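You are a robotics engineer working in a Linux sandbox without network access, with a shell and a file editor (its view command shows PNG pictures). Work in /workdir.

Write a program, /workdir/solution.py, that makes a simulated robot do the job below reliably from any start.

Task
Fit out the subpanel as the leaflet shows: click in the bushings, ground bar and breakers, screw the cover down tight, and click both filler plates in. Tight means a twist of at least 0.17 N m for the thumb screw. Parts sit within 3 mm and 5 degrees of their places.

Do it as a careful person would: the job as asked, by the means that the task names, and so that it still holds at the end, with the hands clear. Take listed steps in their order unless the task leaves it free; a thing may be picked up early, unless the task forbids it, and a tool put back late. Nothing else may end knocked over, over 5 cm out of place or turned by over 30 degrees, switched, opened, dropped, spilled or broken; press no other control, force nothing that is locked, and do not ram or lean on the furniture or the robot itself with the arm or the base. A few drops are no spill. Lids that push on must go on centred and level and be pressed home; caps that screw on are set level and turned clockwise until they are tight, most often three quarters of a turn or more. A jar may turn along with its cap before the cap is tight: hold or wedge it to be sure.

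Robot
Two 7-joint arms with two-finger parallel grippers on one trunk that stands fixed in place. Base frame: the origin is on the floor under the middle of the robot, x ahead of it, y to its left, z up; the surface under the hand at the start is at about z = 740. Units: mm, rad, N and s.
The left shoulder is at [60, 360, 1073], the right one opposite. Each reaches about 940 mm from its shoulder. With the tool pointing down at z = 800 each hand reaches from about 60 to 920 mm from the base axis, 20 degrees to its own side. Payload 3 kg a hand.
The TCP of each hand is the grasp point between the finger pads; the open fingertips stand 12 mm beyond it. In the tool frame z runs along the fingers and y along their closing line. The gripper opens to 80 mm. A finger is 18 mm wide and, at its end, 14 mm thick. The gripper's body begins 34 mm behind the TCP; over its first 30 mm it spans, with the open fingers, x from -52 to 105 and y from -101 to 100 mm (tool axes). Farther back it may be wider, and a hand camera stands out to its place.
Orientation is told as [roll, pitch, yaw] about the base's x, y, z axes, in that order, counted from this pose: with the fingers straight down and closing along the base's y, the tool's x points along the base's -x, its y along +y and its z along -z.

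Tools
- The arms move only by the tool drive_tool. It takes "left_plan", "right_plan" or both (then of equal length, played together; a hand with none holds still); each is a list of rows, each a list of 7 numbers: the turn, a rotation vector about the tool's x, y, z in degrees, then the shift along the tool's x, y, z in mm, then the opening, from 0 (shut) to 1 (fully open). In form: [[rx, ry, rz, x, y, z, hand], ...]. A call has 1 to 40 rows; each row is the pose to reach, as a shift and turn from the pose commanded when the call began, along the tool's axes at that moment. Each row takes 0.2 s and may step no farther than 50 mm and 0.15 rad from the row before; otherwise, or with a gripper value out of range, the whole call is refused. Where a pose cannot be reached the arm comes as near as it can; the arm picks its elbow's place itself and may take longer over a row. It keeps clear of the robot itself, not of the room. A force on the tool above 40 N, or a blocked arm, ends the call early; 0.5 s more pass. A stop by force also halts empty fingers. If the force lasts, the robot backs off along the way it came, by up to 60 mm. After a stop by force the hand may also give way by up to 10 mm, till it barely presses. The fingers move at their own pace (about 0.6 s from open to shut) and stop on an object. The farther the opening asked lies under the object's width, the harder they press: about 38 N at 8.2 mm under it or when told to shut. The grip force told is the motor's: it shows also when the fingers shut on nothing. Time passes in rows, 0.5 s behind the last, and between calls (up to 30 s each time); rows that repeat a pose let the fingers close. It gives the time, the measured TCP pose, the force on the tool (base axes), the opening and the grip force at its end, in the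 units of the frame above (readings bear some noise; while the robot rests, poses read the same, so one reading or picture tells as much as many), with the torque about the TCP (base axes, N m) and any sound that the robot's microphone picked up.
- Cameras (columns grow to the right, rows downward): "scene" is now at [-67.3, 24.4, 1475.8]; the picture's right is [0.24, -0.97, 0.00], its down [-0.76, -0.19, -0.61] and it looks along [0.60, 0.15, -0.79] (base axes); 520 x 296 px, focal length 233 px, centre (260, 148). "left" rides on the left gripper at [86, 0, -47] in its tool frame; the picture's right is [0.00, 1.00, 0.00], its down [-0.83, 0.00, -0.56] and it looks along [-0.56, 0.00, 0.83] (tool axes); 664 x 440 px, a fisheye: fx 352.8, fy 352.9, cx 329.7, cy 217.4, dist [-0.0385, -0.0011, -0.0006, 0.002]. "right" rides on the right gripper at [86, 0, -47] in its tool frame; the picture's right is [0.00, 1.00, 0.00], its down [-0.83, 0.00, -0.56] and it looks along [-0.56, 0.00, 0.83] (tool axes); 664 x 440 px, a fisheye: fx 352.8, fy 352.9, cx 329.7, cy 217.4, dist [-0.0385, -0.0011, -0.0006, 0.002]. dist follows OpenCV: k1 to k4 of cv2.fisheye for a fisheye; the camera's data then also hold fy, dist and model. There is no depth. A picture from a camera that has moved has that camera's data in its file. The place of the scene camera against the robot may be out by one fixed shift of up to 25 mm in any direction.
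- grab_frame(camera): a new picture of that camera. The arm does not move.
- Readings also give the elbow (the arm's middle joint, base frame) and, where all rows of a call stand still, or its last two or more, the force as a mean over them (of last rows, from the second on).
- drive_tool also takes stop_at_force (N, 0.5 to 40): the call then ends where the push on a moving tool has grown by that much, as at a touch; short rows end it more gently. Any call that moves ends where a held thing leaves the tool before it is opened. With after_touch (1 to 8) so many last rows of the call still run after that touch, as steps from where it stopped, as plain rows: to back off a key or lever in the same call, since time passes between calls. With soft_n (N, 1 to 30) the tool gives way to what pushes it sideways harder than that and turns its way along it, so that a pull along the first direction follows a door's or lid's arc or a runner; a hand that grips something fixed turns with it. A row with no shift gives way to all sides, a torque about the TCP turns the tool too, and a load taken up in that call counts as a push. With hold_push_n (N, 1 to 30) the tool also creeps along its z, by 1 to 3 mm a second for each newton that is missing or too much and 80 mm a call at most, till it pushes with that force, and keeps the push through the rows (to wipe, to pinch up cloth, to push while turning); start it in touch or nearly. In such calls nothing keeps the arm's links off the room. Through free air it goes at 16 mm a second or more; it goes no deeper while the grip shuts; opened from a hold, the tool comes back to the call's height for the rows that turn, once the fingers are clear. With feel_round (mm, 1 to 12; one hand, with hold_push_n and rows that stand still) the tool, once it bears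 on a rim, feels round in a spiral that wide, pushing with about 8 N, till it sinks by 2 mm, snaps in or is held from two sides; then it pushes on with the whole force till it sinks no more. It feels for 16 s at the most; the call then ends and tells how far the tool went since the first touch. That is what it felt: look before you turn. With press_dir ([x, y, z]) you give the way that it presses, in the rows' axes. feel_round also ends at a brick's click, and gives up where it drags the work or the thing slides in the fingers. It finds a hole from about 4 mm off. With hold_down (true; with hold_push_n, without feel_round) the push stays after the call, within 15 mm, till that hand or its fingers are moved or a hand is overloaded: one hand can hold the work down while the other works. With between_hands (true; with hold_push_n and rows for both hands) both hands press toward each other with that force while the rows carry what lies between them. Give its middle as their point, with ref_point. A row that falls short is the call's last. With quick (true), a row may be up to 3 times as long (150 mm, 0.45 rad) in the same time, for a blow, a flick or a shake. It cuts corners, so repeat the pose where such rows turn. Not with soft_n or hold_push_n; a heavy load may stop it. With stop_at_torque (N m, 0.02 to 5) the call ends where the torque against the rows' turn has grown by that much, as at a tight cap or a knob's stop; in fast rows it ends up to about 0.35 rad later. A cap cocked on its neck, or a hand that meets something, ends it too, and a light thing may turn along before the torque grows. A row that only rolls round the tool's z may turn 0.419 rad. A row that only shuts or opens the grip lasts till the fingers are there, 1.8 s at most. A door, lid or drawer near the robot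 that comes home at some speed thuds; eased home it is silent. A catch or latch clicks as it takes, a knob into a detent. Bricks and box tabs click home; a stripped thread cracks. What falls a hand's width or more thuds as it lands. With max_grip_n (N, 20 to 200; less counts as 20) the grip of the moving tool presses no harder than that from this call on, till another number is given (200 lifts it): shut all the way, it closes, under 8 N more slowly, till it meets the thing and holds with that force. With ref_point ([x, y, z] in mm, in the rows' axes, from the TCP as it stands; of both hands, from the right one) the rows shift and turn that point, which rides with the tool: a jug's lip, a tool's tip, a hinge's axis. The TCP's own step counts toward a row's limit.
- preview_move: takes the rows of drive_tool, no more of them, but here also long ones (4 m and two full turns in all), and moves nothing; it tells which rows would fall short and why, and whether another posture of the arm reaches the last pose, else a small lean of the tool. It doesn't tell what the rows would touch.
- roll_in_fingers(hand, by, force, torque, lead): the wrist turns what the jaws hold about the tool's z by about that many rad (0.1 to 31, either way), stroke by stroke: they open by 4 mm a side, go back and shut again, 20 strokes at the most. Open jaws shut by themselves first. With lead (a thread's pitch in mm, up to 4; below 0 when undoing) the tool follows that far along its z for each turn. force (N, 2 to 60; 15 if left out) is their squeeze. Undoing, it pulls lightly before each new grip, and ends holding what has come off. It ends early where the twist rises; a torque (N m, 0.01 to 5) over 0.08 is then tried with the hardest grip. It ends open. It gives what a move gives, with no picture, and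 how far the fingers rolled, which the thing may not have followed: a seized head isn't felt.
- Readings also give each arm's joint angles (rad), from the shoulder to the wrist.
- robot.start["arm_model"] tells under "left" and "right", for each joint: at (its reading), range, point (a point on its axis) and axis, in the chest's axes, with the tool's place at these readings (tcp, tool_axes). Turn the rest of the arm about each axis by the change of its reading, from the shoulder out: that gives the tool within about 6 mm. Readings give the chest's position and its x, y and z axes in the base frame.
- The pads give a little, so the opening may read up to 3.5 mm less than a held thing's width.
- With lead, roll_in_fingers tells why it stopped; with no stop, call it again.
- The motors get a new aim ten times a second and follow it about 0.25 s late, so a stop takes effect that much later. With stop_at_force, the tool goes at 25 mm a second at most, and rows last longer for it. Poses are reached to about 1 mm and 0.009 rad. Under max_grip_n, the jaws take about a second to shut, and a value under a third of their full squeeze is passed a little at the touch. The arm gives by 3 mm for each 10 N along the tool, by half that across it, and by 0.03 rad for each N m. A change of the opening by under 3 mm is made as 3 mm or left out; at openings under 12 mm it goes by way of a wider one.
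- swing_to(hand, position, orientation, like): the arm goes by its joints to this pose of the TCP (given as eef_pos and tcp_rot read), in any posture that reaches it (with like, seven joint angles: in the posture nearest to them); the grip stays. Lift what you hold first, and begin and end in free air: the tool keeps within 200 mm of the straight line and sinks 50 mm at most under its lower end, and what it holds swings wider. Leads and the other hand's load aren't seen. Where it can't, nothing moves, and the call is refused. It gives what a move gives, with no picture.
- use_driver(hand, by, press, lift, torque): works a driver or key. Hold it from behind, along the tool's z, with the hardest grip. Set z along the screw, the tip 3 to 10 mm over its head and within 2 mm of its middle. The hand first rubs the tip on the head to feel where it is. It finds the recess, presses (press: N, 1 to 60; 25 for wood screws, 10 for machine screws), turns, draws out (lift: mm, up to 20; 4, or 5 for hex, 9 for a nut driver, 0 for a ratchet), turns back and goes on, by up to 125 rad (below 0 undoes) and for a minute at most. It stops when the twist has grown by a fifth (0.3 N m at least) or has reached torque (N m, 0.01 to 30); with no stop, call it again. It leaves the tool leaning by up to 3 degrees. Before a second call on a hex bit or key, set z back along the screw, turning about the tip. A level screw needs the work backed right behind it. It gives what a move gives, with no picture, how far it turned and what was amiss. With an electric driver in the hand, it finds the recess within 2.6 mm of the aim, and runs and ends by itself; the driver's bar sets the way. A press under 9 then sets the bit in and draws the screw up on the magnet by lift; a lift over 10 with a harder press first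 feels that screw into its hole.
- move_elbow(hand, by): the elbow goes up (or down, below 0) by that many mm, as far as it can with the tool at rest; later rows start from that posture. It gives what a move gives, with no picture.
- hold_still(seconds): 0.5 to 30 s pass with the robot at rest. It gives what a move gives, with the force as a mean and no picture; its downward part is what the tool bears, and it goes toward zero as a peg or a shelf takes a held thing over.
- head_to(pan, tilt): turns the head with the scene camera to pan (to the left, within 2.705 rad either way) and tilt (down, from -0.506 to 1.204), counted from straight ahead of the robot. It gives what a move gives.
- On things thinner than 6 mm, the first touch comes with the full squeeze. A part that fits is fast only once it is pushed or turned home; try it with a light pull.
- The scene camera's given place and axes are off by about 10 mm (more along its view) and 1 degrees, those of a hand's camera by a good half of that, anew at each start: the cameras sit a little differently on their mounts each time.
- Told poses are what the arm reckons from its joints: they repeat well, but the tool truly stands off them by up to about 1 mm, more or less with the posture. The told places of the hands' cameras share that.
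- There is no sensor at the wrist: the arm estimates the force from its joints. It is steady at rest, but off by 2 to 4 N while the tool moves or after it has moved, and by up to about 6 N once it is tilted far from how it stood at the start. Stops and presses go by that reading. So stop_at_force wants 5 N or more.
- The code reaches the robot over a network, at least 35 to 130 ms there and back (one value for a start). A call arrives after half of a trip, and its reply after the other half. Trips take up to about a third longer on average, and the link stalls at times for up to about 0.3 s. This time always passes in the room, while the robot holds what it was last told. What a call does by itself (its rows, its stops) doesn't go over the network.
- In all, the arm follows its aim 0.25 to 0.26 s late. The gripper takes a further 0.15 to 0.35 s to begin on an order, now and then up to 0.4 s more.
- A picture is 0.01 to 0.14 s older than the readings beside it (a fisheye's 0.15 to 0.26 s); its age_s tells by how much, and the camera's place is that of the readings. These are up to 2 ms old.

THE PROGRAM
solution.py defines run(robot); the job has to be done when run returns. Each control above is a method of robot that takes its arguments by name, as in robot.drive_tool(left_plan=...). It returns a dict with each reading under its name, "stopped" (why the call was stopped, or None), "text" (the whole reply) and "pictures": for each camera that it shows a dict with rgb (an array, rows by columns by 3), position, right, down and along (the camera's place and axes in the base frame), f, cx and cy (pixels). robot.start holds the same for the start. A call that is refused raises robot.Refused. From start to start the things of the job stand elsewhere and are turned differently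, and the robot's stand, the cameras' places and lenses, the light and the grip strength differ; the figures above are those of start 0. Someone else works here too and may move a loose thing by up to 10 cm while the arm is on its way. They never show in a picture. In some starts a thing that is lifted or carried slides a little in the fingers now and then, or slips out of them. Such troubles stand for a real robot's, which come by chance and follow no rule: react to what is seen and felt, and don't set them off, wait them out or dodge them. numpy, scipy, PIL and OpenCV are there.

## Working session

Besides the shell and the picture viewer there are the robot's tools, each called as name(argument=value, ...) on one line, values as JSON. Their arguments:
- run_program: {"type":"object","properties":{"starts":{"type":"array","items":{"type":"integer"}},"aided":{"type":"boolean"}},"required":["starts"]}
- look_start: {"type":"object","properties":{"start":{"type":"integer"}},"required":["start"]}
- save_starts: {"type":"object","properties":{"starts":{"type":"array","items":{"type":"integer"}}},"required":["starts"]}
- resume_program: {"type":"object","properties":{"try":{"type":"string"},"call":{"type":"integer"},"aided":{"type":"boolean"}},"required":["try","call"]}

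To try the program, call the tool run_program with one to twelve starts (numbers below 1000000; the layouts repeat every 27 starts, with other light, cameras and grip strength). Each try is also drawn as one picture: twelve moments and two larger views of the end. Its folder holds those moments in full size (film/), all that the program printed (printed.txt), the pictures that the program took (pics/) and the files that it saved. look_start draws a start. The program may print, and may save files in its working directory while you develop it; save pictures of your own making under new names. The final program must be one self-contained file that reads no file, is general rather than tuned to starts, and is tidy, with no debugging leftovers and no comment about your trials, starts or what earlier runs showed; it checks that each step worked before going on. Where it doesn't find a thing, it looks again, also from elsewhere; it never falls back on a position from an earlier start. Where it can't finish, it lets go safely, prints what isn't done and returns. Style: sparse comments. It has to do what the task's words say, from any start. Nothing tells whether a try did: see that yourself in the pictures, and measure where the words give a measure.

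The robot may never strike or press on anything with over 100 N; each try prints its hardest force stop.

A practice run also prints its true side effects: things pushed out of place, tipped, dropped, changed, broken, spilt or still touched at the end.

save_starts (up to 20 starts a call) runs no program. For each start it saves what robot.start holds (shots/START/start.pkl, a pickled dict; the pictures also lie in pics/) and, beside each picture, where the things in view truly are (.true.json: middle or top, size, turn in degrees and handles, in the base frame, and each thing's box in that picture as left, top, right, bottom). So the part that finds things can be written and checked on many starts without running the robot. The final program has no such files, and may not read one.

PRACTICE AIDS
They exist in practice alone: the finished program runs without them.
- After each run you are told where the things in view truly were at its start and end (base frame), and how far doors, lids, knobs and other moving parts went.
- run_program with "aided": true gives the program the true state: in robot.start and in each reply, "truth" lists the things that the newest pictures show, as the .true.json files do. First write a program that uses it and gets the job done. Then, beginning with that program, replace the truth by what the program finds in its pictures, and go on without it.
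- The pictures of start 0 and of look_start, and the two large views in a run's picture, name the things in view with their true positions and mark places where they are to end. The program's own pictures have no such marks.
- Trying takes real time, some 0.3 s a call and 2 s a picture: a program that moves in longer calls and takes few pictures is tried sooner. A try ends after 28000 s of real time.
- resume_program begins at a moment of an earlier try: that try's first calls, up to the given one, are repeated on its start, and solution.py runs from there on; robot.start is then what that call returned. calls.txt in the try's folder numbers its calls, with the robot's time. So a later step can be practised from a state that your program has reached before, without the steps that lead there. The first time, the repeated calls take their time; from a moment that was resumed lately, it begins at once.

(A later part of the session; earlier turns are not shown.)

```bash
cd /workdir; cat src/b_models.py; cat /tmp/sh.py; cat /tmp/dr.py; cat exps/stress.py
```

```text
# ---------------------------------------------------------------- shapes

class Solid:
    """A convex piece with one look, its bounding planes and points along its edges."""

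    def __init__(self, corners, look, spacing=3.0, facing=None):
        self.corners, self.look, self.facing = np.asarray(corners, float), look, facing
        hull = ConvexHull(self.corners)
        self.faces = self.corners[hull.simplices]
        self.planes = np.unique(hull.equations.round(6), axis=0)
        rows = []
        for f, (simplex, neighbours) in enumerate(zip(hull.simplices, hull.neighbors)):
            for k, g in enumerate(neighbours):
                n, m = hull.equations[f, :3], hull.equations[g, :3]
                if g > f and n @ m < 0.9999:
                    a, b = self.corners[np.delete(simplex, k)]
                    count = max(1, round(np.linalg.norm(b - a) / spacing))
                    rows += [[a + (b - a) * (i + 0.5) / count, unit(b - a), n, m] for i in range(count)]
        self.edges = np.array(rows)

    def depth(self, points):
        """How far outside the points lie (negative inside)."""
        return (points @ self.planes[:, :3].T + self.planes[:, 3]).max(-1)

    def span(self, origin, direction):
        """Where lines enter and leave the solid; a line misses if it leaves first."""
        rate = direction @ self.planes[:, :3].T
        rate = np.where(np.abs(rate) < 1e-9, 1e-9, rate)
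        t = -(origin @ self.planes[:, :3].T + self.planes[:, 3]) / rate
        return np.where(rate < 0, t, -np.inf).max(-1), np.where(rate > 0, t, np.inf).min(-1)

    def skin(self, spacing):
        """The corners, and points about that far apart on the faces."""
        points = []
        for a, b, c in self.faces:
            n = int(2 * max(np.linalg.norm(e) for e in (a - b, b - c, c - a)) / spacing) + 1
            points += [a + (b - a) * i / n + (c - a) * j / n for i in range(n + 1) for j in range(n + 1 - i)]
        points = np.array(points)
        return np.vstack([self.corners, points[np.unique(np.rint(points / spacing), axis=0, return_index=True)[1]]])


def both(size):
    return (-size, size) if np.isscalar(size) else size


def slab(x, y, z, look="dark", **options):
    return Solid(list(itertools.product(both(x), both(y), both(z))), look, **options)


def drum(radius, z, look="dark", x=0.0, sides=24):
    ring = np.arange(sides) * 2 * np.pi / sides
    return Solid([(x + radius * np.cos(a), radius * np.sin(a), h) for a in ring for h in z], look)


def circle(radius, x, y, z, count=12):
    """Points and tangents along a round mark on a top face."""
    return [((x + radius * np.cos(a), y + radius * np.sin(a), z), (-np.sin(a), np.cos(a), 0))
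            for a in np.arange(count) * 2 * np.pi / count]


@dataclasses.dataclass(eq=False)
class Shape:
    name: str
    look: str
    solids: list
    rests: list = ()       # turns that lay it down in other ways than upright
    count: int = 1
    symmetry: int = 1      # like positions in a turn about z
    pinches: list = ()     # where jaws can close on it: middle, closing line and width
    marks: list = ()       # edges of colour on faces that look along z
    flips: list = ()       # turns that keep the outline, but move the badge
    badge: tuple = ()      # points, the way they face, and a measure of their colour
    body: list = ()        # its solids in more detail, beginning with the one that things may fall on

    def __post_init__(self):
        self.corners = np.vstack([s.corners for s in self.solids])
        self.middle = (self.corners.min(0) + self.corners.max(0)) / 2
        self.radius = np.linalg.norm(self.corners - self.middle, axis=1).max()
        self.round, self.body = self.symmetry > 2, self.body or self.solids
        self.alike = np.array([turn(Z, 2 * np.pi * k / self.symmetry) for k in range(self.symmetry)])
        self.marks = np.array(self.marks, float).reshape(-1, 2, 3)
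        self.rests = [self.settled(R @ shift(-self.middle), 0) for R in (np.eye(4), *self.rests)]

    def settled(self, T, z):
        return raised(T, z - apply(T, self.corners)[:, 2].min())

    def depth(self, points):
        return np.min([s.depth(points) for s in self.solids], axis=0)

    def shown(self, T):
        """The solids whose look can be relied on; bare metal mirrors the table, except on top."""
        return [s for s in self.solids if s.look != "mirror" and (s.facing is None or T[2, :3] @ s.facing > 0.6)]

    def surface(self):
        """Points spread evenly over the outside, their normals, and which of them are not over a hole."""
        faces = np.vstack([s.faces for s in self.solids if s.look != "hole"])
        normals = np.cross(faces[:, 1] - faces[:, 0], faces[:, 2] - faces[:, 0])
        areas, random = np.linalg.norm(normals, axis=1), np.random.default_rng(0)
        k = np.searchsorted(np.cumsum(areas), (np.arange(700) + 0.5) / 700 * areas.sum())
        points, normals = (faces[k] * random.dirichlet((1, 1, 1), len(k))[..., None]).sum(1), unit(normals[k])
        normals[self.depth(points + 0.1 * normals) < 0] *= -1
        points, normals = (a[self.depth(points + 0.1 * normals) > 0] for a in (points, normals))
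        return points, normals, np.all([s.depth(points) > 0.01 for s in self.solids if s.look == "hole"], axis=0)

    def skin(self):
        return np.vstack([s.skin(max(5.0, self.radius / 12)) for s in self.solids])


def chroma(colours):
    return 1 - colours.min(-1) / (colours.max(-1) + 12)


def greenness(colours):
    return colours @ [-3, 3, 0] / (colours.sum(-1) + 30)


def coolness(colours):
    return colours @ [-3, 0, 3] / (colours.sum(-1) + 30)


def brightness(colours):
    return colours.mean(-1) / 255


def breaker_shape(name, half, count):
    solids, body = ([slab(half, 38, (0, 41), look), slab(half, 21, (41, 53), look),
                     slab(half - 2.5, 4.5, (53, 66), "toggle")] for look in ("dark", "plain"))
    pinches = [((0, 0, 48), Y, 42)] + [((0, y, 20.5), Z, 41) for y in (-32, 32)]
    pinches += [((0, y, z), X, 2 * half) for y, z in ((0, 40), (0, 25), (-25, 30), (25, 30))]
    label = np.array([(x * (half - 4), y, 53.3) for x in (-1, 0, 1) for y in (-18, -15, -12, -9)])
    rests = [turn(Y, 90 * DEG), turn(Y, -90 * DEG), turn(X, 90 * DEG), turn(X, -90 * DEG)]
    return Shape(name, "dark", solids, rests, count, pinches=pinches, flips=[turn(Z, np.pi)],
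                 badge=(label, Z, chroma), body=body)


def bar_shape():
    screws = np.arange(-45, 46, 15)
    solids = [slab(55, 5, (0, 14), "mirror"), *(drum(3.5, (14, 16), "mirror", x, 8) for x in screws),
              slab(55, 5, (13.5, 14), "pale", facing=Z), slab(55, 5, (0, 0.5), "pale", facing=-Z),
              slab(55, (4.5, 5), (0, 14), "pale", facing=Y), slab(55, (-5, -4.5), (0, 14), "pale", facing=-Y)]
    pinches = [((x, 0, 8), line, width) for x in screws for line, width in ((Y, 10), (Z, 16))]
    return Shape("ground bar", "pale", solids, [turn(X, 90 * DEG), turn(X, np.pi)], 1, 2, pinches,
                 marks=[mark for x in screws for mark in circle(3.5, x, 0, 16.01, 8)],
                 flips=[about((0, 0, 7), turn(X, np.pi))],
                 badge=(np.array([(x, 0, 16.01) for x in screws]), None, greenness))


CORNERS = [(-144, 83), (144, -83), (144, 83), (-144, -83)]
KNOCKOUTS = [(x, 71) for x in (-90, -30, 30, 90)]
SLOTS = np.arange(12) * 19 - 104.5


def box_shape():
    marks = [((x + 9.5, y, 27), Y) for x in SLOTS[[1, 3, 4, 5, 6, 7, 8, 9]] for y in (-52.5, -51, -49.5, -48)]
    marks += [mark for x, y in KNOCKOUTS for mark in circle(11, x, y, 10.5, 16)]
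    marks += [mark for x, y in CORNERS for mark in circle(3.5, x, y, 69.01)]
    ears = slab(176, 11, (0, 2.5), "mirror")
    body = [slab(160, 100, (0, 10.5), "plain"), slab(121, 43, (0, 35), "plain"),
            slab(60, (-84, -66), (0, 24), "plain"), ears,
            slab(116, (-56, -43), (0, 27)), *(slab((x * 156, x * 160), 100, (0, 69)) for x in (-1, 1)),
            *(slab(160, (y * 96, y * 100), (0, 69)) for y in (-1, 1)),
            *(slab((x * 129, x * 160), (y * 68, y * 100), (60, 69)) for x in (-1, 1) for y in (-1, 1))]
    return Shape("box", "grey", [slab(160, 100, (0, 69), "grey", spacing=6), ears], marks=marks, body=body)


def cover_shape():
    slot, handle = slab(114.5, 22, (0, 10), "hole", spacing=9), slab(40, (-52, -38), (10, 38))
    return Shape("cover", "grey", [slab(164, 104, (0, 10), "grey", spacing=6), slot, handle],
                 marks=[mark for x, y in CORNERS for mark in circle(3.5, x, y, 10.01)], flips=[turn(Z, np.pi)],
                 badge=(np.array([(x, y, 10.01) for x in range(-100, 101, 20) for y in (35, 55, 75)]), Z, brightness),
                 body=[slab(164, 104, (0, 10), "plain"), slot, handle, slab(116, (28, 81), (9, 10), "pale")])


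NARROW, WIDE = breaker_shape("breaker", 9, 6), breaker_shape("double breaker", 18.5, 2)
BAR, BOX, COVER = bar_shape(), box_shape(), cover_shape()
BUSHING = Shape("bushing", "pale", [drum(13.7, (6, 23), "pale"), drum(10.5, (0, 6), "pale"), drum(7, (0, 23), "hole")],
                [turn(X, np.pi), turn(X, 90 * DEG)], 4, 24, [((0, 0, 15), X, 27.4), ((0, 0, 11.5), Z, 23)])
SCREW = Shape("thumb screw", "dark", [drum(12, (18, 30)), drum(7, (14, 18), "grey", sides=12),
                                      drum(2.5, (0, 14), "grey", sides=8)],
              [turn(X, np.pi), turn(X, 90 * DEG)], 4, 24, [((0, 0, 24), X, 24), ((0, 0, 15), Z, 30)],
              flips=[about((0, 0, 24), turn(Y, np.pi))],
              badge=(np.array([(0, 0, z) for z in (5, 8, 11, 14, 16)]), None, coolness))
FILLER = Shape("filler plate", "dark", [slab(9, 24, (5.5, 7.5)), slab(8.5, 21, (0, 5.5)), slab(2.5, 12, (7.5, 21.5))],
               [turn(Y, 115 * DEG), turn(Y, 85 * DEG), turn(Y, np.pi)], 2, 2,
               [((0, 0, 15), Y, 24), ((0, 0, 15), X, 5), ((0, 0, 5), Y, 48), ((0, 0, 5), X, 18)])
PARTS = [WIDE, NARROW, BAR, BUSHING, SCREW, FILLER]


class Thing:
    def __init__(self, shape, T, colour=None, share=1.0):
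        self.shape, self.T, self.colour, self.share = shape, T, colour, share

    @property
    def middle(self):
        return apply(self.T, self.shape.middle)

    @property
    def name(self):
        return f"{self.colour} {self.shape.name}" if self.colour else self.shape.name

    def depth(self, points):
        return self.shape.depth(apply(inv(self.T), points))

    def bears(self, other):
        """Whether another thing lies on this one, or in it."""
        if self.shape in (BOX, COVER):
            return np.all(np.abs(apply(inv(self.T), other.middle)[:2]) < (164, 104))
        return self.depth(apply(other.T, other.shape.skin) - 8 * Z).min() < -3

    def overlaps(self, other, by=3.0):
        if np.linalg.norm(self.middle - other.middle) > self.shape.radius + other.shape.radius:
            return False
        return any(b.depth(apply(a.T, np.vstack([a.shape.skin, a.shape.middle]))).min() < -by
                   for a, b in ((self, other), (other, self)))


# The hand in its tool frame: body, the block behind it, camera, camera stalk and wrist.
HAND = [Solid([(x * half, y * 101, z) for x in (-1, 1) for y in (-1, 1)
               for half, z in ((21, -34), (27, -60), (27, -110))],
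              "hand"),
        slab((-52, -20), 17, (-82, -44)), slab((78, 110), 16, (-82, -47)),
        Solid([(x, y, z + dz) for x, z in ((26, -94), (80, -70)) for y in (-12, 12) for dz in (-12, 12)], "hand"),
        drum(45, (-170, -100), sides=12)]


@functools.lru_cache(None)
def finger_solids(gap):
    solids = []
    for side in (1, -1):
        for sections in (((12, 9, 14), (-6, 9, 14)), ((-6, 9, 14), (-20, 10.5, 26), (-40, 10.5, 26))):
            solids.append(Solid([(x * half, side * (gap / 2 + y), z) for z, half, thick in sections
                                 for x in (-1, 1) for y in (0, thick)], "finger", 10))
    return solids
exec(open('/tmp/dr.py').read().split("if __name__=='__main__':\n    rows")[0])
import re
def looks(run):
    for l in open(f'/workdir/runs/{run}/full.txt'):
        m=re.match(r'\s+\[\d+\|(\d+)\] look \[.*?\] \[(.*?)\]',l)
        if m: yield int(m.group(1)),np.array(m.group(2).split(),float)
def cases():
    for run in ('047_start161','047_start163','047_start165','046_start160'):
        L=log(run); sc,_,_=scene_of([e for e in L if e['kind']=='state'][0],run); seen=collections.Counter()
        for n,p in looks(run):
            tr={tuple(t['centre']):t for e in L if e['kind']=='view' and n-5<e['n']<=n for t in e.get('truth',[]) if 'bushing' in t['name']}
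            if '160' in run: tr={c:dict(centre=c,tilt=0) for c in ((656,32,762),(661,160,756),(661,100,756),(661,220,756))}
            inb=[t for t in tr.values() if sc.box.bears(Thing(BUSHING,shift(t['centre'])))]
            for t in inb:
                if t['centre'][2]>756.5 and np.linalg.norm(p[:2]-t['centre'][:2])<130 and seen[tuple(t['centre'])]<3:
                    seen[tuple(t['centre'])]+=1
                    sc.fitted=[Thing(BUSHING,shift(u['centre'])@turn(X,u['tilt']*DEG)@shift(-BUSHING.middle)) for u in inb if u is not t]
                    yield run,L,n,p,sc,t
if __name__=='__main__':
    ims=[]
    for run,L,n,p,sc,t in cases():
        vs=[view(L,k) for k in range(n-4,n+1)]; t0=time.time(); sure=sc.things
        taken,ground=taken_by(sure,sc.backed(vs,sure,'pale')),sc.fixed.on(FINE).with_things(sure); grid=Grid(p-170,p+170,3)
        places=stray_places(taken,grid,BUSHING,TABLE.read(sc.open,grid.points(0)),ground)
        if not places: print(run,n,'no places',t['centre']); continue
        T,score,most=detect_shaded(taken,places,BUSHING,ground)
        print(run[-3:],n,t['centre'],t['tilt'],'err',(apply(T,BUSHING.middle)-t['centre']).round(1),'tilt',int(np.arccos(T[2,2])/DEG),f'{score:.3f} {score/most:.2f} {time.time()-t0:.0f}s',[int(np.linalg.norm((q-t['centre'])[:2])) for q in places],flush=True)
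exec(open('/tmp/b1.py').read().split("if __name__")[0])
TN={'bushing':'cable bushing','ground bar':'ground bar','cover':'panel cover','thumb screw':'thumb screw','filler plate':'filler plate','breaker':'breaker','double breaker':'amp breaker'}
def scene_of(d,run):
    s=int(run.split('start')[1]); r=Fake(); r.start=pickle.load(open(f'shots/{s%27}/start.pkl','rb')); arms=[Arm(r,'left',Ear()),Arm(r,'right',Ear())]
    sc=Scene(); sc.box,sc.loose,sc.fitted=mk(d['box']),[mk(p) for p in d['loose']],[mk(p) for p in d['fitted']]
    sc.fixed=Relief(TABLE,d['fixed']); sc.open=np.unpackbits(d['open'])[:sc.open.size].reshape(TABLE.shape)>0
    keep=sum(d['groups'],[]); groups=[g for g in ([s for s in g if s.place+s.name in keep] for g in seats()) if g]
    return sc,arms,groups
def drops(pattern):
    for f in sorted(glob.glob(f'/workdir/runs/{pattern}/log.pkl')):
        run=f.split('/')[3]; L=log(run)
        for d in [e for e in L if e['kind']=='drop']:
            sc,arms,groups=scene_of(d,run); ns=list(range(d['n']+1,d['n']+6))
            tr={tuple(t['centre']):t for e in L if e['kind']=='view' and e['n'] in ns for t in e['truth'] if TN[d['shape']] in t['name']}
            new=[t for t in tr.values() if all(np.linalg.norm(u.middle-t['centre'])>6 for u in sc.things if u.shape.name==d['shape'])]
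            yield run,L,d,sc,arms,groups,ns,min(new,key=lambda t:np.linalg.norm(d['place'][:2]-t['centre'][:2]),default=None)
if __name__=='__main__':
    rows=[]
    for run,L,d,sc,arms,groups,ns,t in drops(sys.argv[1]):
        p=np.array(t['centre'] if t else (*d['place'][:2],760),float); b=apply(inv(sc.box.T),p)
        print(run,d['n'],d['how'],d['name'],t and (t['centre'],t['yaw'],t['tilt']),b.round())
        if np.all(np.abs(b[:2])<(175,115)):
            ims=[patch(v,(255*(v.rgb/255)**.7).astype(np.uint8)[...,::-1],p,SH[d['shape']].radius*1.1+22,200) for v in (view(L,n) for n in ns[:3])]
            cv2.putText(ims[0],f'{run[-3:]}:{d["n"]}',(3,16),0,0.55,(0,255,255),2); rows.append(np.hstack(ims))
    cv2.imwrite('/tmp/a.png',stack([rows[k:k+2] for k in range(0,len(rows),2)]))

CHANCE = {'bushing': 0.65, 'ground bar': 0.6, 'double breaker': 0.25, 'breaker': 0.22, 'cover': 0.5, 'thumb screw': 0.55, 'filler plate': 0.6}
def main(job):
    rnd = np.random.default_rng(int(job.robot.start['left_eef_pos'][0] * 10) + SEED); install, search, step = Job.install, Job.search, Job.step
    count = collections.Counter(); last = {}
    def dropping(self, stop):
        arm, thing = stop.arm, stop.arm.thing; key = (thing.name, len(self.filled()))
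        if count[key] >= 2 or rnd.random() > CHANCE[thing.shape.name] * (0.6 if count[key] else 1): return install(self, stop)
        count[key] += 1; kind = rnd.choice(['descent', 'hover', 'way'], p=WEIGHTS)
        if kind == 'way':
            way = self.planner().way(arm, stop.q)
            if way is None: return install(self, stop)
            self.park(self.other(arm))
            qs = np.vstack([np.linspace(a, b, int(np.abs(b - a).max() / 0.02) + 2) for a, b in itertools.pairwise([arm.q, *way])]); q = qs[rnd.integers(len(qs))]
            self.swing(arm, arm.kinematics.tool_at(q), q)
        else:
            self.approach(stop); axes = self.scene.box.T[:3, :2]
            if kind == 'hover':
                a = rnd.uniform(0, 7); arm.go(shift(*(rnd.uniform(10, 45) * np.array([np.cos(a), np.sin(a), 0]))) @ arm.T, 25)
            else:
                arm.go(raised(shift(axes @ (3 * (thing.shape in (NARROW, WIDE)), 0)) @ stop.T, rnd.uniform(ENTRIES[thing.shape].free + 4, 100)), 20)
        print('DROP', kind, thing.name, apply(arm.T @ arm.hold, thing.shape.middle).round(), 'pics', STATE['pics'])
        LOG.append(dict(kind='drop', n=STATE['pics'], name=thing.name, shape=thing.shape.name, how=kind, place=arm.T[:3, 3].copy(), **dump(self)))
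        arm.thing = None; arm.set_fingers(stop.width + 7); arm.read(self.robot.hold_still(seconds=0.6)); arm.set_fingers(0); arm.thing = thing
        last.update(call=STATE['calls'], steps=0, filled=len(self.filled()))
        raise Lost(arm)
    def stepping(self):
        if last and len(self.filled()) > last['filled']: last.clear()
        if last:
            last['steps'] += 1
            if last['steps'] > 12 or self.searches > 0 and self.scene.lacking():
                group = next(g for g in self.groups if not all(s.done for s in g)); seat = [s for s in group if not s.done][-1]
                print('GIVE UP', seat.name, seat.place, 'pics', STATE['pics']); group.remove(seat); last.clear(); self.searches = 0; self.unsure = []
                NEEDED[seat.name] -= 1; self.groups = [g for g in self.groups if g]
                if seat.shape is COVER: return False
                alike = [t for t in self.scene.loose if t.name == seat.name]
                if len(alike) + sum(t.name == seat.name for t in self.scene.fitted) > NEEDED[seat.name]:
                    t = min(alike, key=lambda t: np.linalg.norm(t.middle - self.scene.box.middle)); self.scene.loose.remove(t); self.scene.fixed.with_things([t])
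        return step(self)
    Job.install, Job.step = dropping, stepping
    job.run()
```

```bash
cd /workdir; cat src/d_arm.py; sed -n 1,329p src/c_vision.py
```

```text
# ---------------------------------------------------------------- arms

class Lost(Trouble):
    """What a hand held has slipped out of it."""

    def __init__(self, arm):
        super().__init__(f"the {arm.thing.name} slipped out of the {arm.side} hand")
        self.arm = arm


class Ear:
    """Keeps count of the catches that hold: each snaps as it takes and pops as it lets go."""

    def __init__(self):
        self.clicked, self.caught, self.last_pop = False, 0, None

    def listen(self, reply, place):
        sounds = " ".join(line for line in reply.get("text", "").splitlines() if "heard" in line)
        self.clicked |= "snap" in sounds
        self.caught += sounds.count("snap") - sounds.count("pop")
        if "pop" in sounds:
            self.last_pop = place


class Arm:
    """One arm with its latest readings. Moves are reckoned from the measured pose."""

    def __init__(self, robot, side, ear):
        self.robot, self.side, self.sign, self.ear = robot, side, 1 if side == "left" else -1, ear
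        chest = pose(np.array(robot.start["chest axes"]).T, robot.start["chest position"])
        self.kinematics = Kinematics(robot.start["arm_model"][side], chest)
        self.mount, self.offset, self.gains, self.opening = np.zeros(6), np.zeros(3), np.ones(3), 80.0
        self.thing, self.hold, self.width, self.dangling = None, None, 0.0, False
        self.read(robot.start)

    def read(self, reply):
        def value(name):
            return np.array(reply[f"{self.side}_{name}"], float)
        self.T = pose(Rotation.from_euler("xyz", value("tcp_rot")).as_matrix() @ DOWN, value("eef_pos"))
        self.q, self.gap, self.force = value("joint angles"), float(value("finger_gap")), value("wrist_force")
        self.stopped, self.text = reply.get("stopped"), reply.get("text", "")
        self.ear.listen(reply, self.T[:3, 3])
        if self.thing and self.opening == 0 and (not self.holds(self.width) or "left the tool" in self.text):
            raise Lost(self)

    def holds(self, width):
        return max(0.5 * width, width - 5) < self.gap < width + 2.5

    def take_stock(self):
        """After a slip: lets the fingers finish closing, and keeps whatever still hangs in them."""
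        thing, self.thing = self.thing, None
        self.read(self.robot.hold_still(seconds=1.0))
        if self.gap > 2:
            self.thing, self.width, self.dangling = thing, self.gap, True

    def send(self, rows, **options):
        """Plays poses given in the tool's present frame."""
        plan = [[*(rotvec(T) / DEG).tolist(), *T[:3, 3].tolist(), float(np.clip(self.opening / 80, 0, 1))]
                for T in rows]
        self.read(self.robot.drive_tool(**{f"{self.side}_plan": plan}, **options))

    def step(self, move, stride=40.0, **options):
        """A straight move given in the tool's frame; False if something stopped it."""
        vector = np.r_[rotvec(move), move[:3, 3]]
        count = int(np.ceil(max(np.linalg.norm(vector[3:]) / stride, np.linalg.norm(vector[:3]) / 0.12, 1)))
        self.send([twist(vector * (k + 1) / min(count, 40)) for k in range(min(count, 40))], **options)
        return not self.stopped

    def go(self, goal, stride=40.0, **options):
        return self.step(inv(self.T) @ goal, stride, **options)

    def rise(self, height, stride=40.0, **options):
        return self.go(raised(self.T, height), stride, **options)

    def settle(self, goal):
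        for _ in range(3):
            self.go(goal, 25)
            if np.all(np.array(apart(self.T, goal)) < (0.45, 0.005)):
                break

    def lower(self, goal):
        """Goes to a pose with care; False if it met something on the way."""
        for _ in range(2):
            if self.go(goal, 10, stop_at_force=8) or apart(self.T, goal)[0] < 2.5:
                return apart(self.T, goal)[0] < 4
        return False

    def feel(self, depth, force=7):
        """Goes down till it touches, and stays there with a light push. Returns whether it touched."""
        if self.rise(-depth, 1.5, stop_at_force=force):
            return False
        self.rise(-2.5)
        return True

    def feel_round(self, radius):
        self.send([np.eye(4)] * 2, hold_push_n=10, feel_round=radius, press_dir=(-self.T[2, :3]).tolist())

    def set_fingers(self, opening, **options):
        self.opening = opening
        self.send([np.eye(4)], **options)

    def swing(self, goal, q):
        angles = Rotation.from_matrix(goal[:3, :3] @ DOWN).as_euler("xyz")
        self.read(self.robot.swing_to(hand=self.side, position=goal[:3, 3].tolist(), orientation=angles.tolist(),
                                      like=np.asarray(q).tolist()))

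    def carry(self, way):
        """Takes a load through these postures at a gentle pace, so that it is not thrown if it slips.
        Returns whether the arm kept to them."""
        postures = np.vstack([np.linspace(a, b, 500) for a, b in itertools.pairwise([self.q, *way])])
        poses = self.kinematics.forward(postures)[0]
        steps = inv(poses[:-1]) @ poses[1:]
        time = np.r_[0, np.cumsum(np.maximum(np.linalg.norm(steps[:, :3, 3], axis=1) / 32,
                                             np.linalg.norm(rotvec(steps), axis=1) / 0.12))]
        rows = np.searchsorted(time, np.linspace(0, time[-1], int(time[-1]) + 2))
        try:
            for k in range(0, len(rows) - 1, 16):
                if np.abs(self.q - postures[rows[k]]).max() > 0.3:
                    self.swing(self.T, postures[rows[k]])
                some = rows[k + 1:k + 17]
                self.send(inv(self.kinematics.tool_at(self.q)) @ poses[some])
                if self.stopped or np.abs(self.q - postures[some[-1]]).max() > 0.9:
                    return False
        except self.robot.Refused:
            return False
        return apart(self.T, poses[-1])[0] < 20

    def look(self):
        self.read(self.robot.hold_still(seconds=0.5))
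        reply = self.robot.grab_frame(camera=self.side)
        self.ear.listen(reply, self.T[:3, 3])
        picture = reply["pictures"][self.side]
        picture = dict(picture, position=np.array(picture["position"]) - self.offset)
        return View(picture, self.T, self.gap, self.mount, self.gains)

    def calibrate(self, views):
        self.offset = np.mean([view.told[:3, 3] - (view.tool @ CAMERA)[:3, 3] for view in views], axis=0)
        self.gains = white_balance(views)
        for view in views:
            view.told[:3, 3] -= self.offset
            view.mount(np.zeros(6))
            view.balance(self.gains)
        self.mount = calibrate(views, Grid((200, -750), (1000, 850), 1.5))


# ---------------------------------------------------------------- pictures

CAMERA = pose(Rotation.from_matrix([[0, -0.8272, -0.562], [1, 0, 0], [0, -0.562, 0.8272]]).as_matrix(), (86, 0, -47))


def sample(image, pixels):
    rows = np.asarray(pixels, np.float32).reshape(-1, pixels.shape[-2] if pixels.ndim > 2 else 1, 2)
    values = cv2.remap(image, rows, None, cv2.INTER_LINEAR)
    return values.reshape(pixels.shape[:-1] + image.shape[2:])


def grow(mask, radius):
    disc = cv2.getStructuringElement(cv2.MORPH_ELLIPSE, (2 * abs(radius) + 1,) * 2)
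    return (cv2.dilate if radius > 0 else cv2.erode)(mask.astype(np.uint8), disc) > 0


class View:
    """A hand camera's fisheye picture, its place, and which pixels look like what."""

    def __init__(self, picture, tool, gap, mount, gains=1.0):
        self.rgb = np.asarray(picture["rgb"])
        axes = Rotation.from_matrix(np.c_[picture["right"], picture["down"], picture["along"]])
        self.told = pose(axes.as_matrix(), picture["position"])
        self.focal = np.array([picture["f"], picture["fy"]])
        self.centre = np.array([picture["cx"], picture["cy"]])
        self.dist = np.array(picture["dist"])
        self.tool, self.gap, self.plain = tool, gap, np.False_
        self.mount(mount)
        self.balance(gains)

    def balance(self, gains):
        self.rgb = np.rint(self.rgb * gains).clip(0, 255).astype(np.uint8)
        self.classify()

    def mount(self, correction):
        self.T = self.told @ twist(correction)
        self.eye = self.T[:3, 3]

    def stretch(self, angle):
        k, a2 = self.dist, angle * angle
        return 1 + a2 * (k[0] + a2 * (k[1] + a2 * (k[2] + a2 * k[3])))

    def project(self, points):
        q = (points - self.eye) @ self.T[:3, :3]
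        r = np.hypot(q[..., 0], q[..., 1]) + 1e-9
        angle = np.minimum(np.arctan2(r, q[..., 2]), 1.6)
        return q[..., :2] * (angle * self.stretch(angle) / r)[..., None] * self.focal + self.centre

    def on_plane(self, pixels, z):
        d = (pixels - self.centre) / self.focal
        angle = seen = np.hypot(d[:, 0], d[:, 1]) + 1e-9
        for _ in range(6):
            angle = seen / self.stretch(angle)
        rays = np.c_[d * (np.sin(angle) / seen)[:, None], np.cos(angle)] @ self.T[:3, :3].T
        return self.eye + rays * ((z - self.eye[2]) / rays[:, 2:])

    def cover(self, solids, T):
        """The pixels that the solids take up."""
        mask = np.zeros(self.rgb.shape[:2], np.uint8)
        for solid in solids:
            pixels = self.project(apply(T, np.vstack([solid.corners, solid.edges[::2, 0]])))
            cv2.fillConvexPoly(mask, cv2.convexHull((pixels * 8).astype(np.int32)), 1, shift=3)
        return mask > 0

    def classify(self):
        image = cv2.GaussianBlur(self.rgb.astype(np.float32), (0, 0), 0.7)
        rows, columns = np.indices(image.shape[:2])
        self.valid = np.hypot(columns - self.centre[0], rows - self.centre[1]) < 1.02 * self.focal[0]
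        self.valid[:2] = self.valid[-2:] = self.valid[:, :2] = self.valid[:, -2:] = False
        self.valid &= ~grow(self.cover(finger_solids(round(self.gap)), self.tool), 14)
        r, g, b = np.moveaxis(image, 2, 0)
        total = r + g + b
        warmth = (r - b) / (total + 10)
        yellowness = (2 * g - r - b) / (total + 10)
        brown = self.valid & (warmth > 0.09) & (warmth < 0.3) & (np.abs(yellowness) < 0.07)
        usual, tint, self.level = 0.17, 0.0, 330.0
        if brown.sum() > 3000:
            usual, tint, self.level = (np.median(values[brown]) for values in (warmth, yellowness, total))
        self.brown = self.level / 3 * (1 + np.array([1.55, 0, -1.55]) * usual + np.array([-0.5, 1, -0.5]) * tint)
        warm = warmth > usual - 0.07 + np.clip(0.55 - total / self.level, 0, 0.3) * 0.4
        toggle = (warmth > usual + 0.12) | warm & (yellowness > tint + 0.06) & (total > 0.6 * self.level)
        toggle |= (chroma(image) > 0.3) & ((g > 1.15 * r) | (b > 1.25 * r))
        toggle |= warm & grow(grow(grow(grow(toggle, -1), 1), 5), -5)
        self.looks = {
            "table": warm & ~toggle,
            "bare": grow(warm & ~toggle, -1),
            "brownish": (warmth > usual - 0.08) & ~toggle,
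            "toggle": toggle,
            "dark": ~warm & ~toggle & (total < 0.7 * self.level),
            "pale": ~warm & ((total > 0.7 * self.level) & ~toggle | (g > 1.1 * r) & (g > 1.1 * b)),
            "grey": ~warm,
        }
        for mask in self.looks.values():
            mask &= self.valid
        self.image = image * (330 / self.level)

    def against(self, ground, things, look):
        """A copy in which the plain parts of a thing that others may lie on pass for table."""
        body = ground.shape.body
        level = apply(ground.T, body[0].corners)[:, 2].max()
        details = self.cover([s for s in body if s.look != "plain" and (s.look != "pale" or look == "pale")], ground.T)
        for thing in things:
            if thing is not ground and (thing.middle - self.eye) @ self.T[:3, 2] > 30:
                details |= self.cover([s for s in thing.shape.solids
                                       if apply(thing.T, s.corners)[:, 2].max() > level], thing.T)
        plain = self.cover([s for s in body if s.look == "plain"], ground.T) & ~grow(details, 2) & self.valid
        if plain.sum() < 500:
            return self
        total = self.image.sum(2)
        usual = np.median(total[plain])
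        weight = (usual + 160 - total) / 120 if look == "pale" else (total / usual - 0.42) / 0.35
        metal = grow(np.hypot(*np.gradient(total)) > 0.05 * usual, 1) & ~grow(grow(total < 0.5 * usual, -2), 6)
        weight = (weight.clip(0, 1) * plain * ~self.looks["toggle"] * ~(metal & (look == "dark")))[..., None]
        view = copy.copy(self)
        view.rgb = self.rgb + weight * (self.brown - self.rgb)
        view.plain = self.plain | plain
        view.classify()
        return view


def white_balance(views):
    """Gains for red, green and blue that give the table, which fills most of the views, its usual brown."""
    colours = np.log(np.vstack([view.image[view.valid][::50] for view in views]) + 1)
    colours -= colours[:, 1:2]
    table = np.median(colours, axis=0)
    for spread in (0.2, 0.1, 0.1):
        table = np.median(colours[np.linalg.norm(colours - table, axis=1) < spread], axis=0)
    return np.exp((0.24, 0, -0.29) - table)


class Grid:
    """Square cells over a part of the table."""

    def __init__(self, low, high, cell):
        self.low, self.cell = np.asarray(low, float)[:2], cell
        self.shape = tuple(np.ceil((np.asarray(high)[:2] - self.low) / cell).astype(int) + 1)

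    @functools.lru_cache(8)
    def points(self, z):
        xy = np.moveaxis(np.indices(self.shape), 0, -1) * self.cell + self.low
        return np.dstack([xy, np.full(self.shape, z)])

    def place(self, i, j):
        return self.low + self.cell * np.array([i, j])

    def read(self, values, points):
        index = np.rint((points[..., :2] - self.low) / self.cell).astype(int)
        return values[np.clip(index[..., 0], 0, self.shape[0] - 1), np.clip(index[..., 1], 0, self.shape[1] - 1)]


def peak(scores):
    """The best score's place, to a fraction of a cell, or None if it lies on the border."""
    i, j = np.unravel_index(scores.argmax(), scores.shape)
    if min(i, j) == 0 or i == scores.shape[0] - 1 or j == scores.shape[1] - 1:
        return None
    lines = scores[i - 1:i + 2, j], scores[i, j - 1:j + 2]
    return np.array([i, j]) + [0.5 * (a - c) / (a - 2 * b + c - 1e-9) for a, b, c in lines]


def match_table(views, grid, reach, half=16):
    """Patches of the table's grain that two views share: rows of both views' numbers and pixels."""
    grain, clear = [], []
    for view in views:
        pixels = view.project(grid.points(TABLE_Z))
        grey = np.log(sample(view.image, pixels).sum(2) + 10)
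        grain.append(cv2.GaussianBlur(grey, (0, 0), 1.0) - cv2.GaussianBlur(grey, (0, 0), 4.5))
        bare = sample(view.looks["table"].astype(np.float32), pixels) > 0.5
        bare &= np.linalg.norm(grid.points(TABLE_Z)[..., :2] - view.eye[:2], axis=2) < 1.3 * (view.eye[2] - TABLE_Z)
        clear.append(grow(bare & (np.abs(grain[-1]) < 0.08), -half - 7))
    rows, edge = [], half + reach
    for a, b in itertools.combinations(range(len(views)), 2):
        shared = (clear[a] & clear[b])[edge:-edge:half, edge:-edge:half]
        for i, j in np.argwhere(shared) * half + edge:
            scores = cv2.matchTemplate(grain[b][i - edge:i + edge + 1, j - edge:j + edge + 1],
                                       grain[a][i - half:i + half + 1, j - half:j + half + 1], cv2.TM_CCOEFF_NORMED)
            found = peak(scores)
            if found is not None and scores.max() > 0.7:
                here, there = grid.place(i, j), grid.place(*(found - reach + (i, j)))
                rows.append([a, b, *views[a].project(np.r_[here, TABLE_Z]), *views[b].project(np.r_[there, TABLE_Z])])
    return np.array(rows).reshape(-1, 6)


def calibrate(views, grid):
    """How the camera really sits on its hand, from the table's grain in overlapping views."""
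    correction = np.zeros(6)
    for reach in (24, 8, 5):
        rows = match_table(views, grid, reach)

        def misfit(guess):
            ends = np.zeros((2, len(rows), 3))
            for k, view in enumerate(views):
                view.mount(guess)
                for side in (0, 1):
                    mine = rows[:, side] == k
                    ends[side, mine] = view.on_plane(rows[mine, 2 + 2 * side:4 + 2 * side], TABLE_Z)
            return np.r_[(ends[0] - ends[1])[:, :2].ravel(), guess / [0.02, 0.02, 0.02, 10, 10, 10]]

        correction = least_squares(misfit, correction, loss="cauchy", f_scale=reach / 10, x_scale="jac").x
        for view in views:
            view.mount(correction)
    return correction


# ---------------------------------------------------------------- fitting shapes to pictures

def hidden_by(solids, eye, points):
    """Which points lie behind the solids as seen from the eye."""
    hidden = np.zeros(len(points), bool)
    for solid in solids:
        enter, leave = solid.span(eye, points - eye)
        hidden |= enter < np.minimum(leave, 1)
    return hidden


def outline(shape, T, eye):
    """Points on a shape's outline and on its marks as seen from the eye, the directions across them,
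    and which of them are marks."""
    eye = apply(inv(T), eye)
    solids = shape.shown(T)
    p, tangent = shape.marks.transpose(1, 0, 2)
    seen = unit(eye - p)[:, 2] > 0.35
    if shape is BOX:
        rim = p + (eye - p) * ((69 - p[:, 2]) / (eye[2] - p[:, 2]))[:, None]
        seen &= (np.abs(rim[:, :2]) < (155, 95)).all(1)
    points, across = [p[seen]], [unit(np.cross(tangent, p - eye))[seen]]
    for solid in solids:
        if solid.look != shape.look:
            continue
        p, tangent, n, m = solid.edges.transpose(1, 0, 2)
        rim = ((p - eye) * n).sum(1) * ((p - eye) * m).sum(1) < 0
        p, out = p[rim], unit(np.cross(tangent[rim], p[rim] - eye))
        out *= np.sign((out * (n + m)[rim]).sum(1))[:, None]
        bare = ~hidden_by([s for s in solids if s is not solid], eye, eye + 2 * (p + 0.7 * out - eye))
        points.append(p[bare])
        across.append(out[bare])
    points = np.vstack(points)
    return apply(T, points), np.vstack(across) @ T[:3, :3].T, np.arange(len(points)) < seen.sum()


def toward_table(shape):
    """The change of colour from a shape to the table."""
    return np.array([1, 0, -1]) - 0.12 * (shape.look == "pale")


def find_edges(shape, T, view, reach, taken):
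    """For each point of the outline: the point, the direction across, how far that way the picture has
    the edge (nan if it has none), the size of a pixel there, and whether anything is in the way."""
    points, across, mark = outline(shape, T, view.eye)
    if len(points):
        seen = (sample(view.valid.view(np.uint8), view.project(points)) > 0) & (~mark | (reach <= 4))
        points, across, mark = points[seen], across[seen], mark[seen] | (shape is BAR)
    if not len(points):
        return np.zeros((0, 9))
    pixel = np.linalg.norm(points - view.eye, axis=1) / view.focal[0]
    count = int(reach / (0.5 * pixel.mean())) + 8
    offsets = 0.5 * pixel[:, None] * np.arange(-count, count + 1)
    pixels = view.project(points[:, None] + offsets[..., None] * across[:, None])
    change = np.gradient(ndimage.gaussian_filter1d(sample(view.image, pixels), 1.0, axis=1), axis=1)
    rise = np.where(mark[:, None], np.linalg.norm(change, axis=2) / 3, change @ toward_table(shape))
    table = sample(view.looks["brownish"].view(np.uint8), pixels) > 0
    inside = sample(view.looks["grey"].view(np.uint8), pixels) > 0
    covered = sample(taken[view].view(np.uint8), pixels)[:, count] > 0
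    crest = np.zeros(rise.shape, bool)
    crest[:, 5:-5] = ((rise[:, 5:-5] >= rise[:, 4:-6]) & (rise[:, 5:-5] > rise[:, 6:-4])
                      & (mark[:, None] | table[:, 10:] & inside[:, :-10]))
    merit = rise * crest / (1 + (offsets / (reach + pixel[:, None])) ** 2)
    k, rows = np.clip(merit.argmax(1), 1, 2 * count - 1), np.arange(len(points))
    a, b, c = rise[rows, k - 1], rise[rows, k], rise[rows, k + 1]
    found = offsets[rows, k] + 0.25 * pixel * (a - c) / np.minimum(a - 2 * b + c, -1e-6)
    return np.c_[points, across, np.where(crest[rows, k] & (b > 1.0) & ~covered, found, np.nan), pixel, covered]


PLANAR, FREE = np.eye(6)[:, 2:5], np.eye(6)


def fit(shape, T, taken, freedom=PLANAR, reaches=(6, 3, 1.5)):
    """Moves a shape till its outline lies on the edges in the views, which map to the pixels that other
    things take up. Returns the pose and the share of the outline that then lies on an edge."""
    share = 0.0
    for reach in reaches:
        rows = np.vstack([np.zeros((0, 9))] + [find_edges(shape, T, view, reach, taken) for view in taken])
        good = rows[np.isfinite(rows[:, 6])]
        if len(good) < 8:
            return T, 0.0
        middle, gap, pixel = apply(T, shape.middle), good[:, 6], good[:, 7]
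        A = np.c_[np.cross(good[:, :3] - middle, good[:, 3:6]), good[:, 3:6]] @ freedom
        steady = freedom.T @ np.diag([shape.radius ** 2] * 3 + [1] * 3) @ freedom * (8 if shape.round else 1)
        A, steady = np.c_[A, pixel], np.pad(steady * 0.3, (0, 1)) + np.diag([0] * len(steady) + [30])
        step = np.zeros(A.shape[1])
        for scale in (1, 0.7, 0.5, 0.35, 0.35):
            weight = 1 / (1 + ((gap - A @ step) / (scale * max(reach * 0.6, 1.2))) ** 2) ** 2 / (0.3 + pixel) ** 2
            step = np.linalg.solve(A.T @ (A * weight[:, None]) + steady, A.T @ (weight * gap))
        T = about(middle, twist(freedom @ step[:-1])) @ T
        share = np.sum(np.abs(gap - A @ step) < 0.5 + 0.7 * pixel) / np.sum(1 - 0.8 * rows[:, 8])
    return T, share


def agreement(shape, T, taken):
    """How much of the views a shape explains that nothing else does (mm² a view), which share
    of its pixels that is, and which share shows bare table."""
    sums = np.zeros(4)
    solids = shape.shown(T)
    main = [s for s in solids if s.look == shape.look]
    for view, other in taken.items():
        eye = apply(inv(T), view.eye)
        masks = {shape.look: view.cover(main, T)}
        for solid in solids:
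            if solid.look != shape.look:
                mask = view.cover([solid], T)
                if solid.look != "hole" and hidden_by(main, eye, solid.corners).mean() > 0.7:
                    mask &= ~masks[shape.look]
                masks[shape.look] &= ~mask
                masks[solid.look] = mask | masks.get(solid.look, False)
        area = (np.linalg.norm(eye - shape.middle) / view.focal[0]) ** 2
        for look, mask in masks.items():
            if look != "hole":
                at = np.flatnonzero(mask & view.valid)
                free = ~other.flat[at]
                stress = 3 if look == "toggle" else 1
                sums += area * stress * np.array([len(at), free.sum(), (view.looks[look].flat[at] & free).sum(),
                                                  (view.looks["bare"].flat[at] & free).sum()])
    whole, free, new, bare = sums
    free = 0.75 * free + 0.25 * whole + 1e-6
    return (new - 2 * bare) / max(len(taken), 1), new / free, bare / free


def taken_by(things, views):
```

```bash
cd /workdir; export OMP_NUM_THREADS=1; timeout 550 python /tmp/sh.py
```

```text
161 39 [661.0, 160.0, 757.0] 0 err [ 0.5 -0.4 -0.6] tilt 176 0.129 0.87 7s [8, 180]
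163 37 [649.0, -15.0, 764.0] 90 err [-0.1  1.1 -0. ] tilt 95 0.106 0.76 8s [7, 75]
163 59 [649.0, -15.0, 764.0] 90 err [-0.6  0.2 -0.9] tilt 94 0.136 0.83 7s [3, 75]
163 64 [649.0, -15.0, 764.0] 90 err [-0.5  1.7  0.9] tilt 95 0.132 0.83 7s [5, 74]
163 71 [662.0, -50.0, 761.0] 67 err [-0.9 -0.   1.6] tilt 88 0.099 0.64 8s [5, 85]
163 93 [662.0, -50.0, 761.0] 67 err [-3.4 -0.8 -2.1] tilt 93 0.078 0.55 7s [9, 83]
163 98 [662.0, -50.0, 761.0] 67 err [-2.1 -2.1 -2.2] tilt 84 0.073 0.55 5s [10, 83]
163 195 [649.0, -16.0, 764.0] 90 err [111.   27.3 -11.7] tilt 177 0.153 0.92 5s [113, 6]
163 218 [649.0, -16.0, 764.0] 90 err [-0.6  0.4  1.3] tilt 87 0.137 0.85 7s [3, 77]
163 223 [649.0, -16.0, 764.0] 90 err [-0.2  0.9  0.6] tilt 93 0.133 0.82 6s [6, 75]
163 265 [674.0, -80.0, 764.0] 90 err [-1.2 -1.2 -0.7] tilt 96 0.048 0.65 7s [2, 101]
163 271 [674.0, -80.0, 764.0] 90 err [-0.   0.3 -0.3] tilt 88 0.057 0.81 8s [3, 100]
163 276 [674.0, -80.0, 764.0] 90 err [-1.2  1.  -4.3] tilt 95 0.060 0.69 7s [3, 100]
165 37 [661.0, 110.0, 757.0] 0 err [ 0.1 -0.4  0.6] tilt 177 0.134 0.89 6s [8, 140]
165 59 [661.0, 110.0, 757.0] 0 err [-0.3 -1.1  1.2] tilt 175 0.123 0.88 6s [9, 117]
165 66 [661.0, 110.0, 757.0] 0 err [-0.2  0.7 -0.8] tilt 4 0.130 0.94 6s [243, 9]
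165 66 [661.0, 50.0, 757.0] 0 err [ 0.2  1.  -0.7] tilt 3 0.129 0.90 7s [188, 9]
160 42 (656, 32, 762) 0 err [-0.3  0.8 -1.2] tilt 3 0.137 0.89 7s [138, 8]
160 69 (656, 32, 762) 0 err [-0.8  0.3 -0.9] tilt 2 0.123 0.83 5s [10]
160 84 (656, 32, 762) 0 err [-144.5    7.    -4.9] tilt 90 0.075 0.74 8s [145, 165]
```

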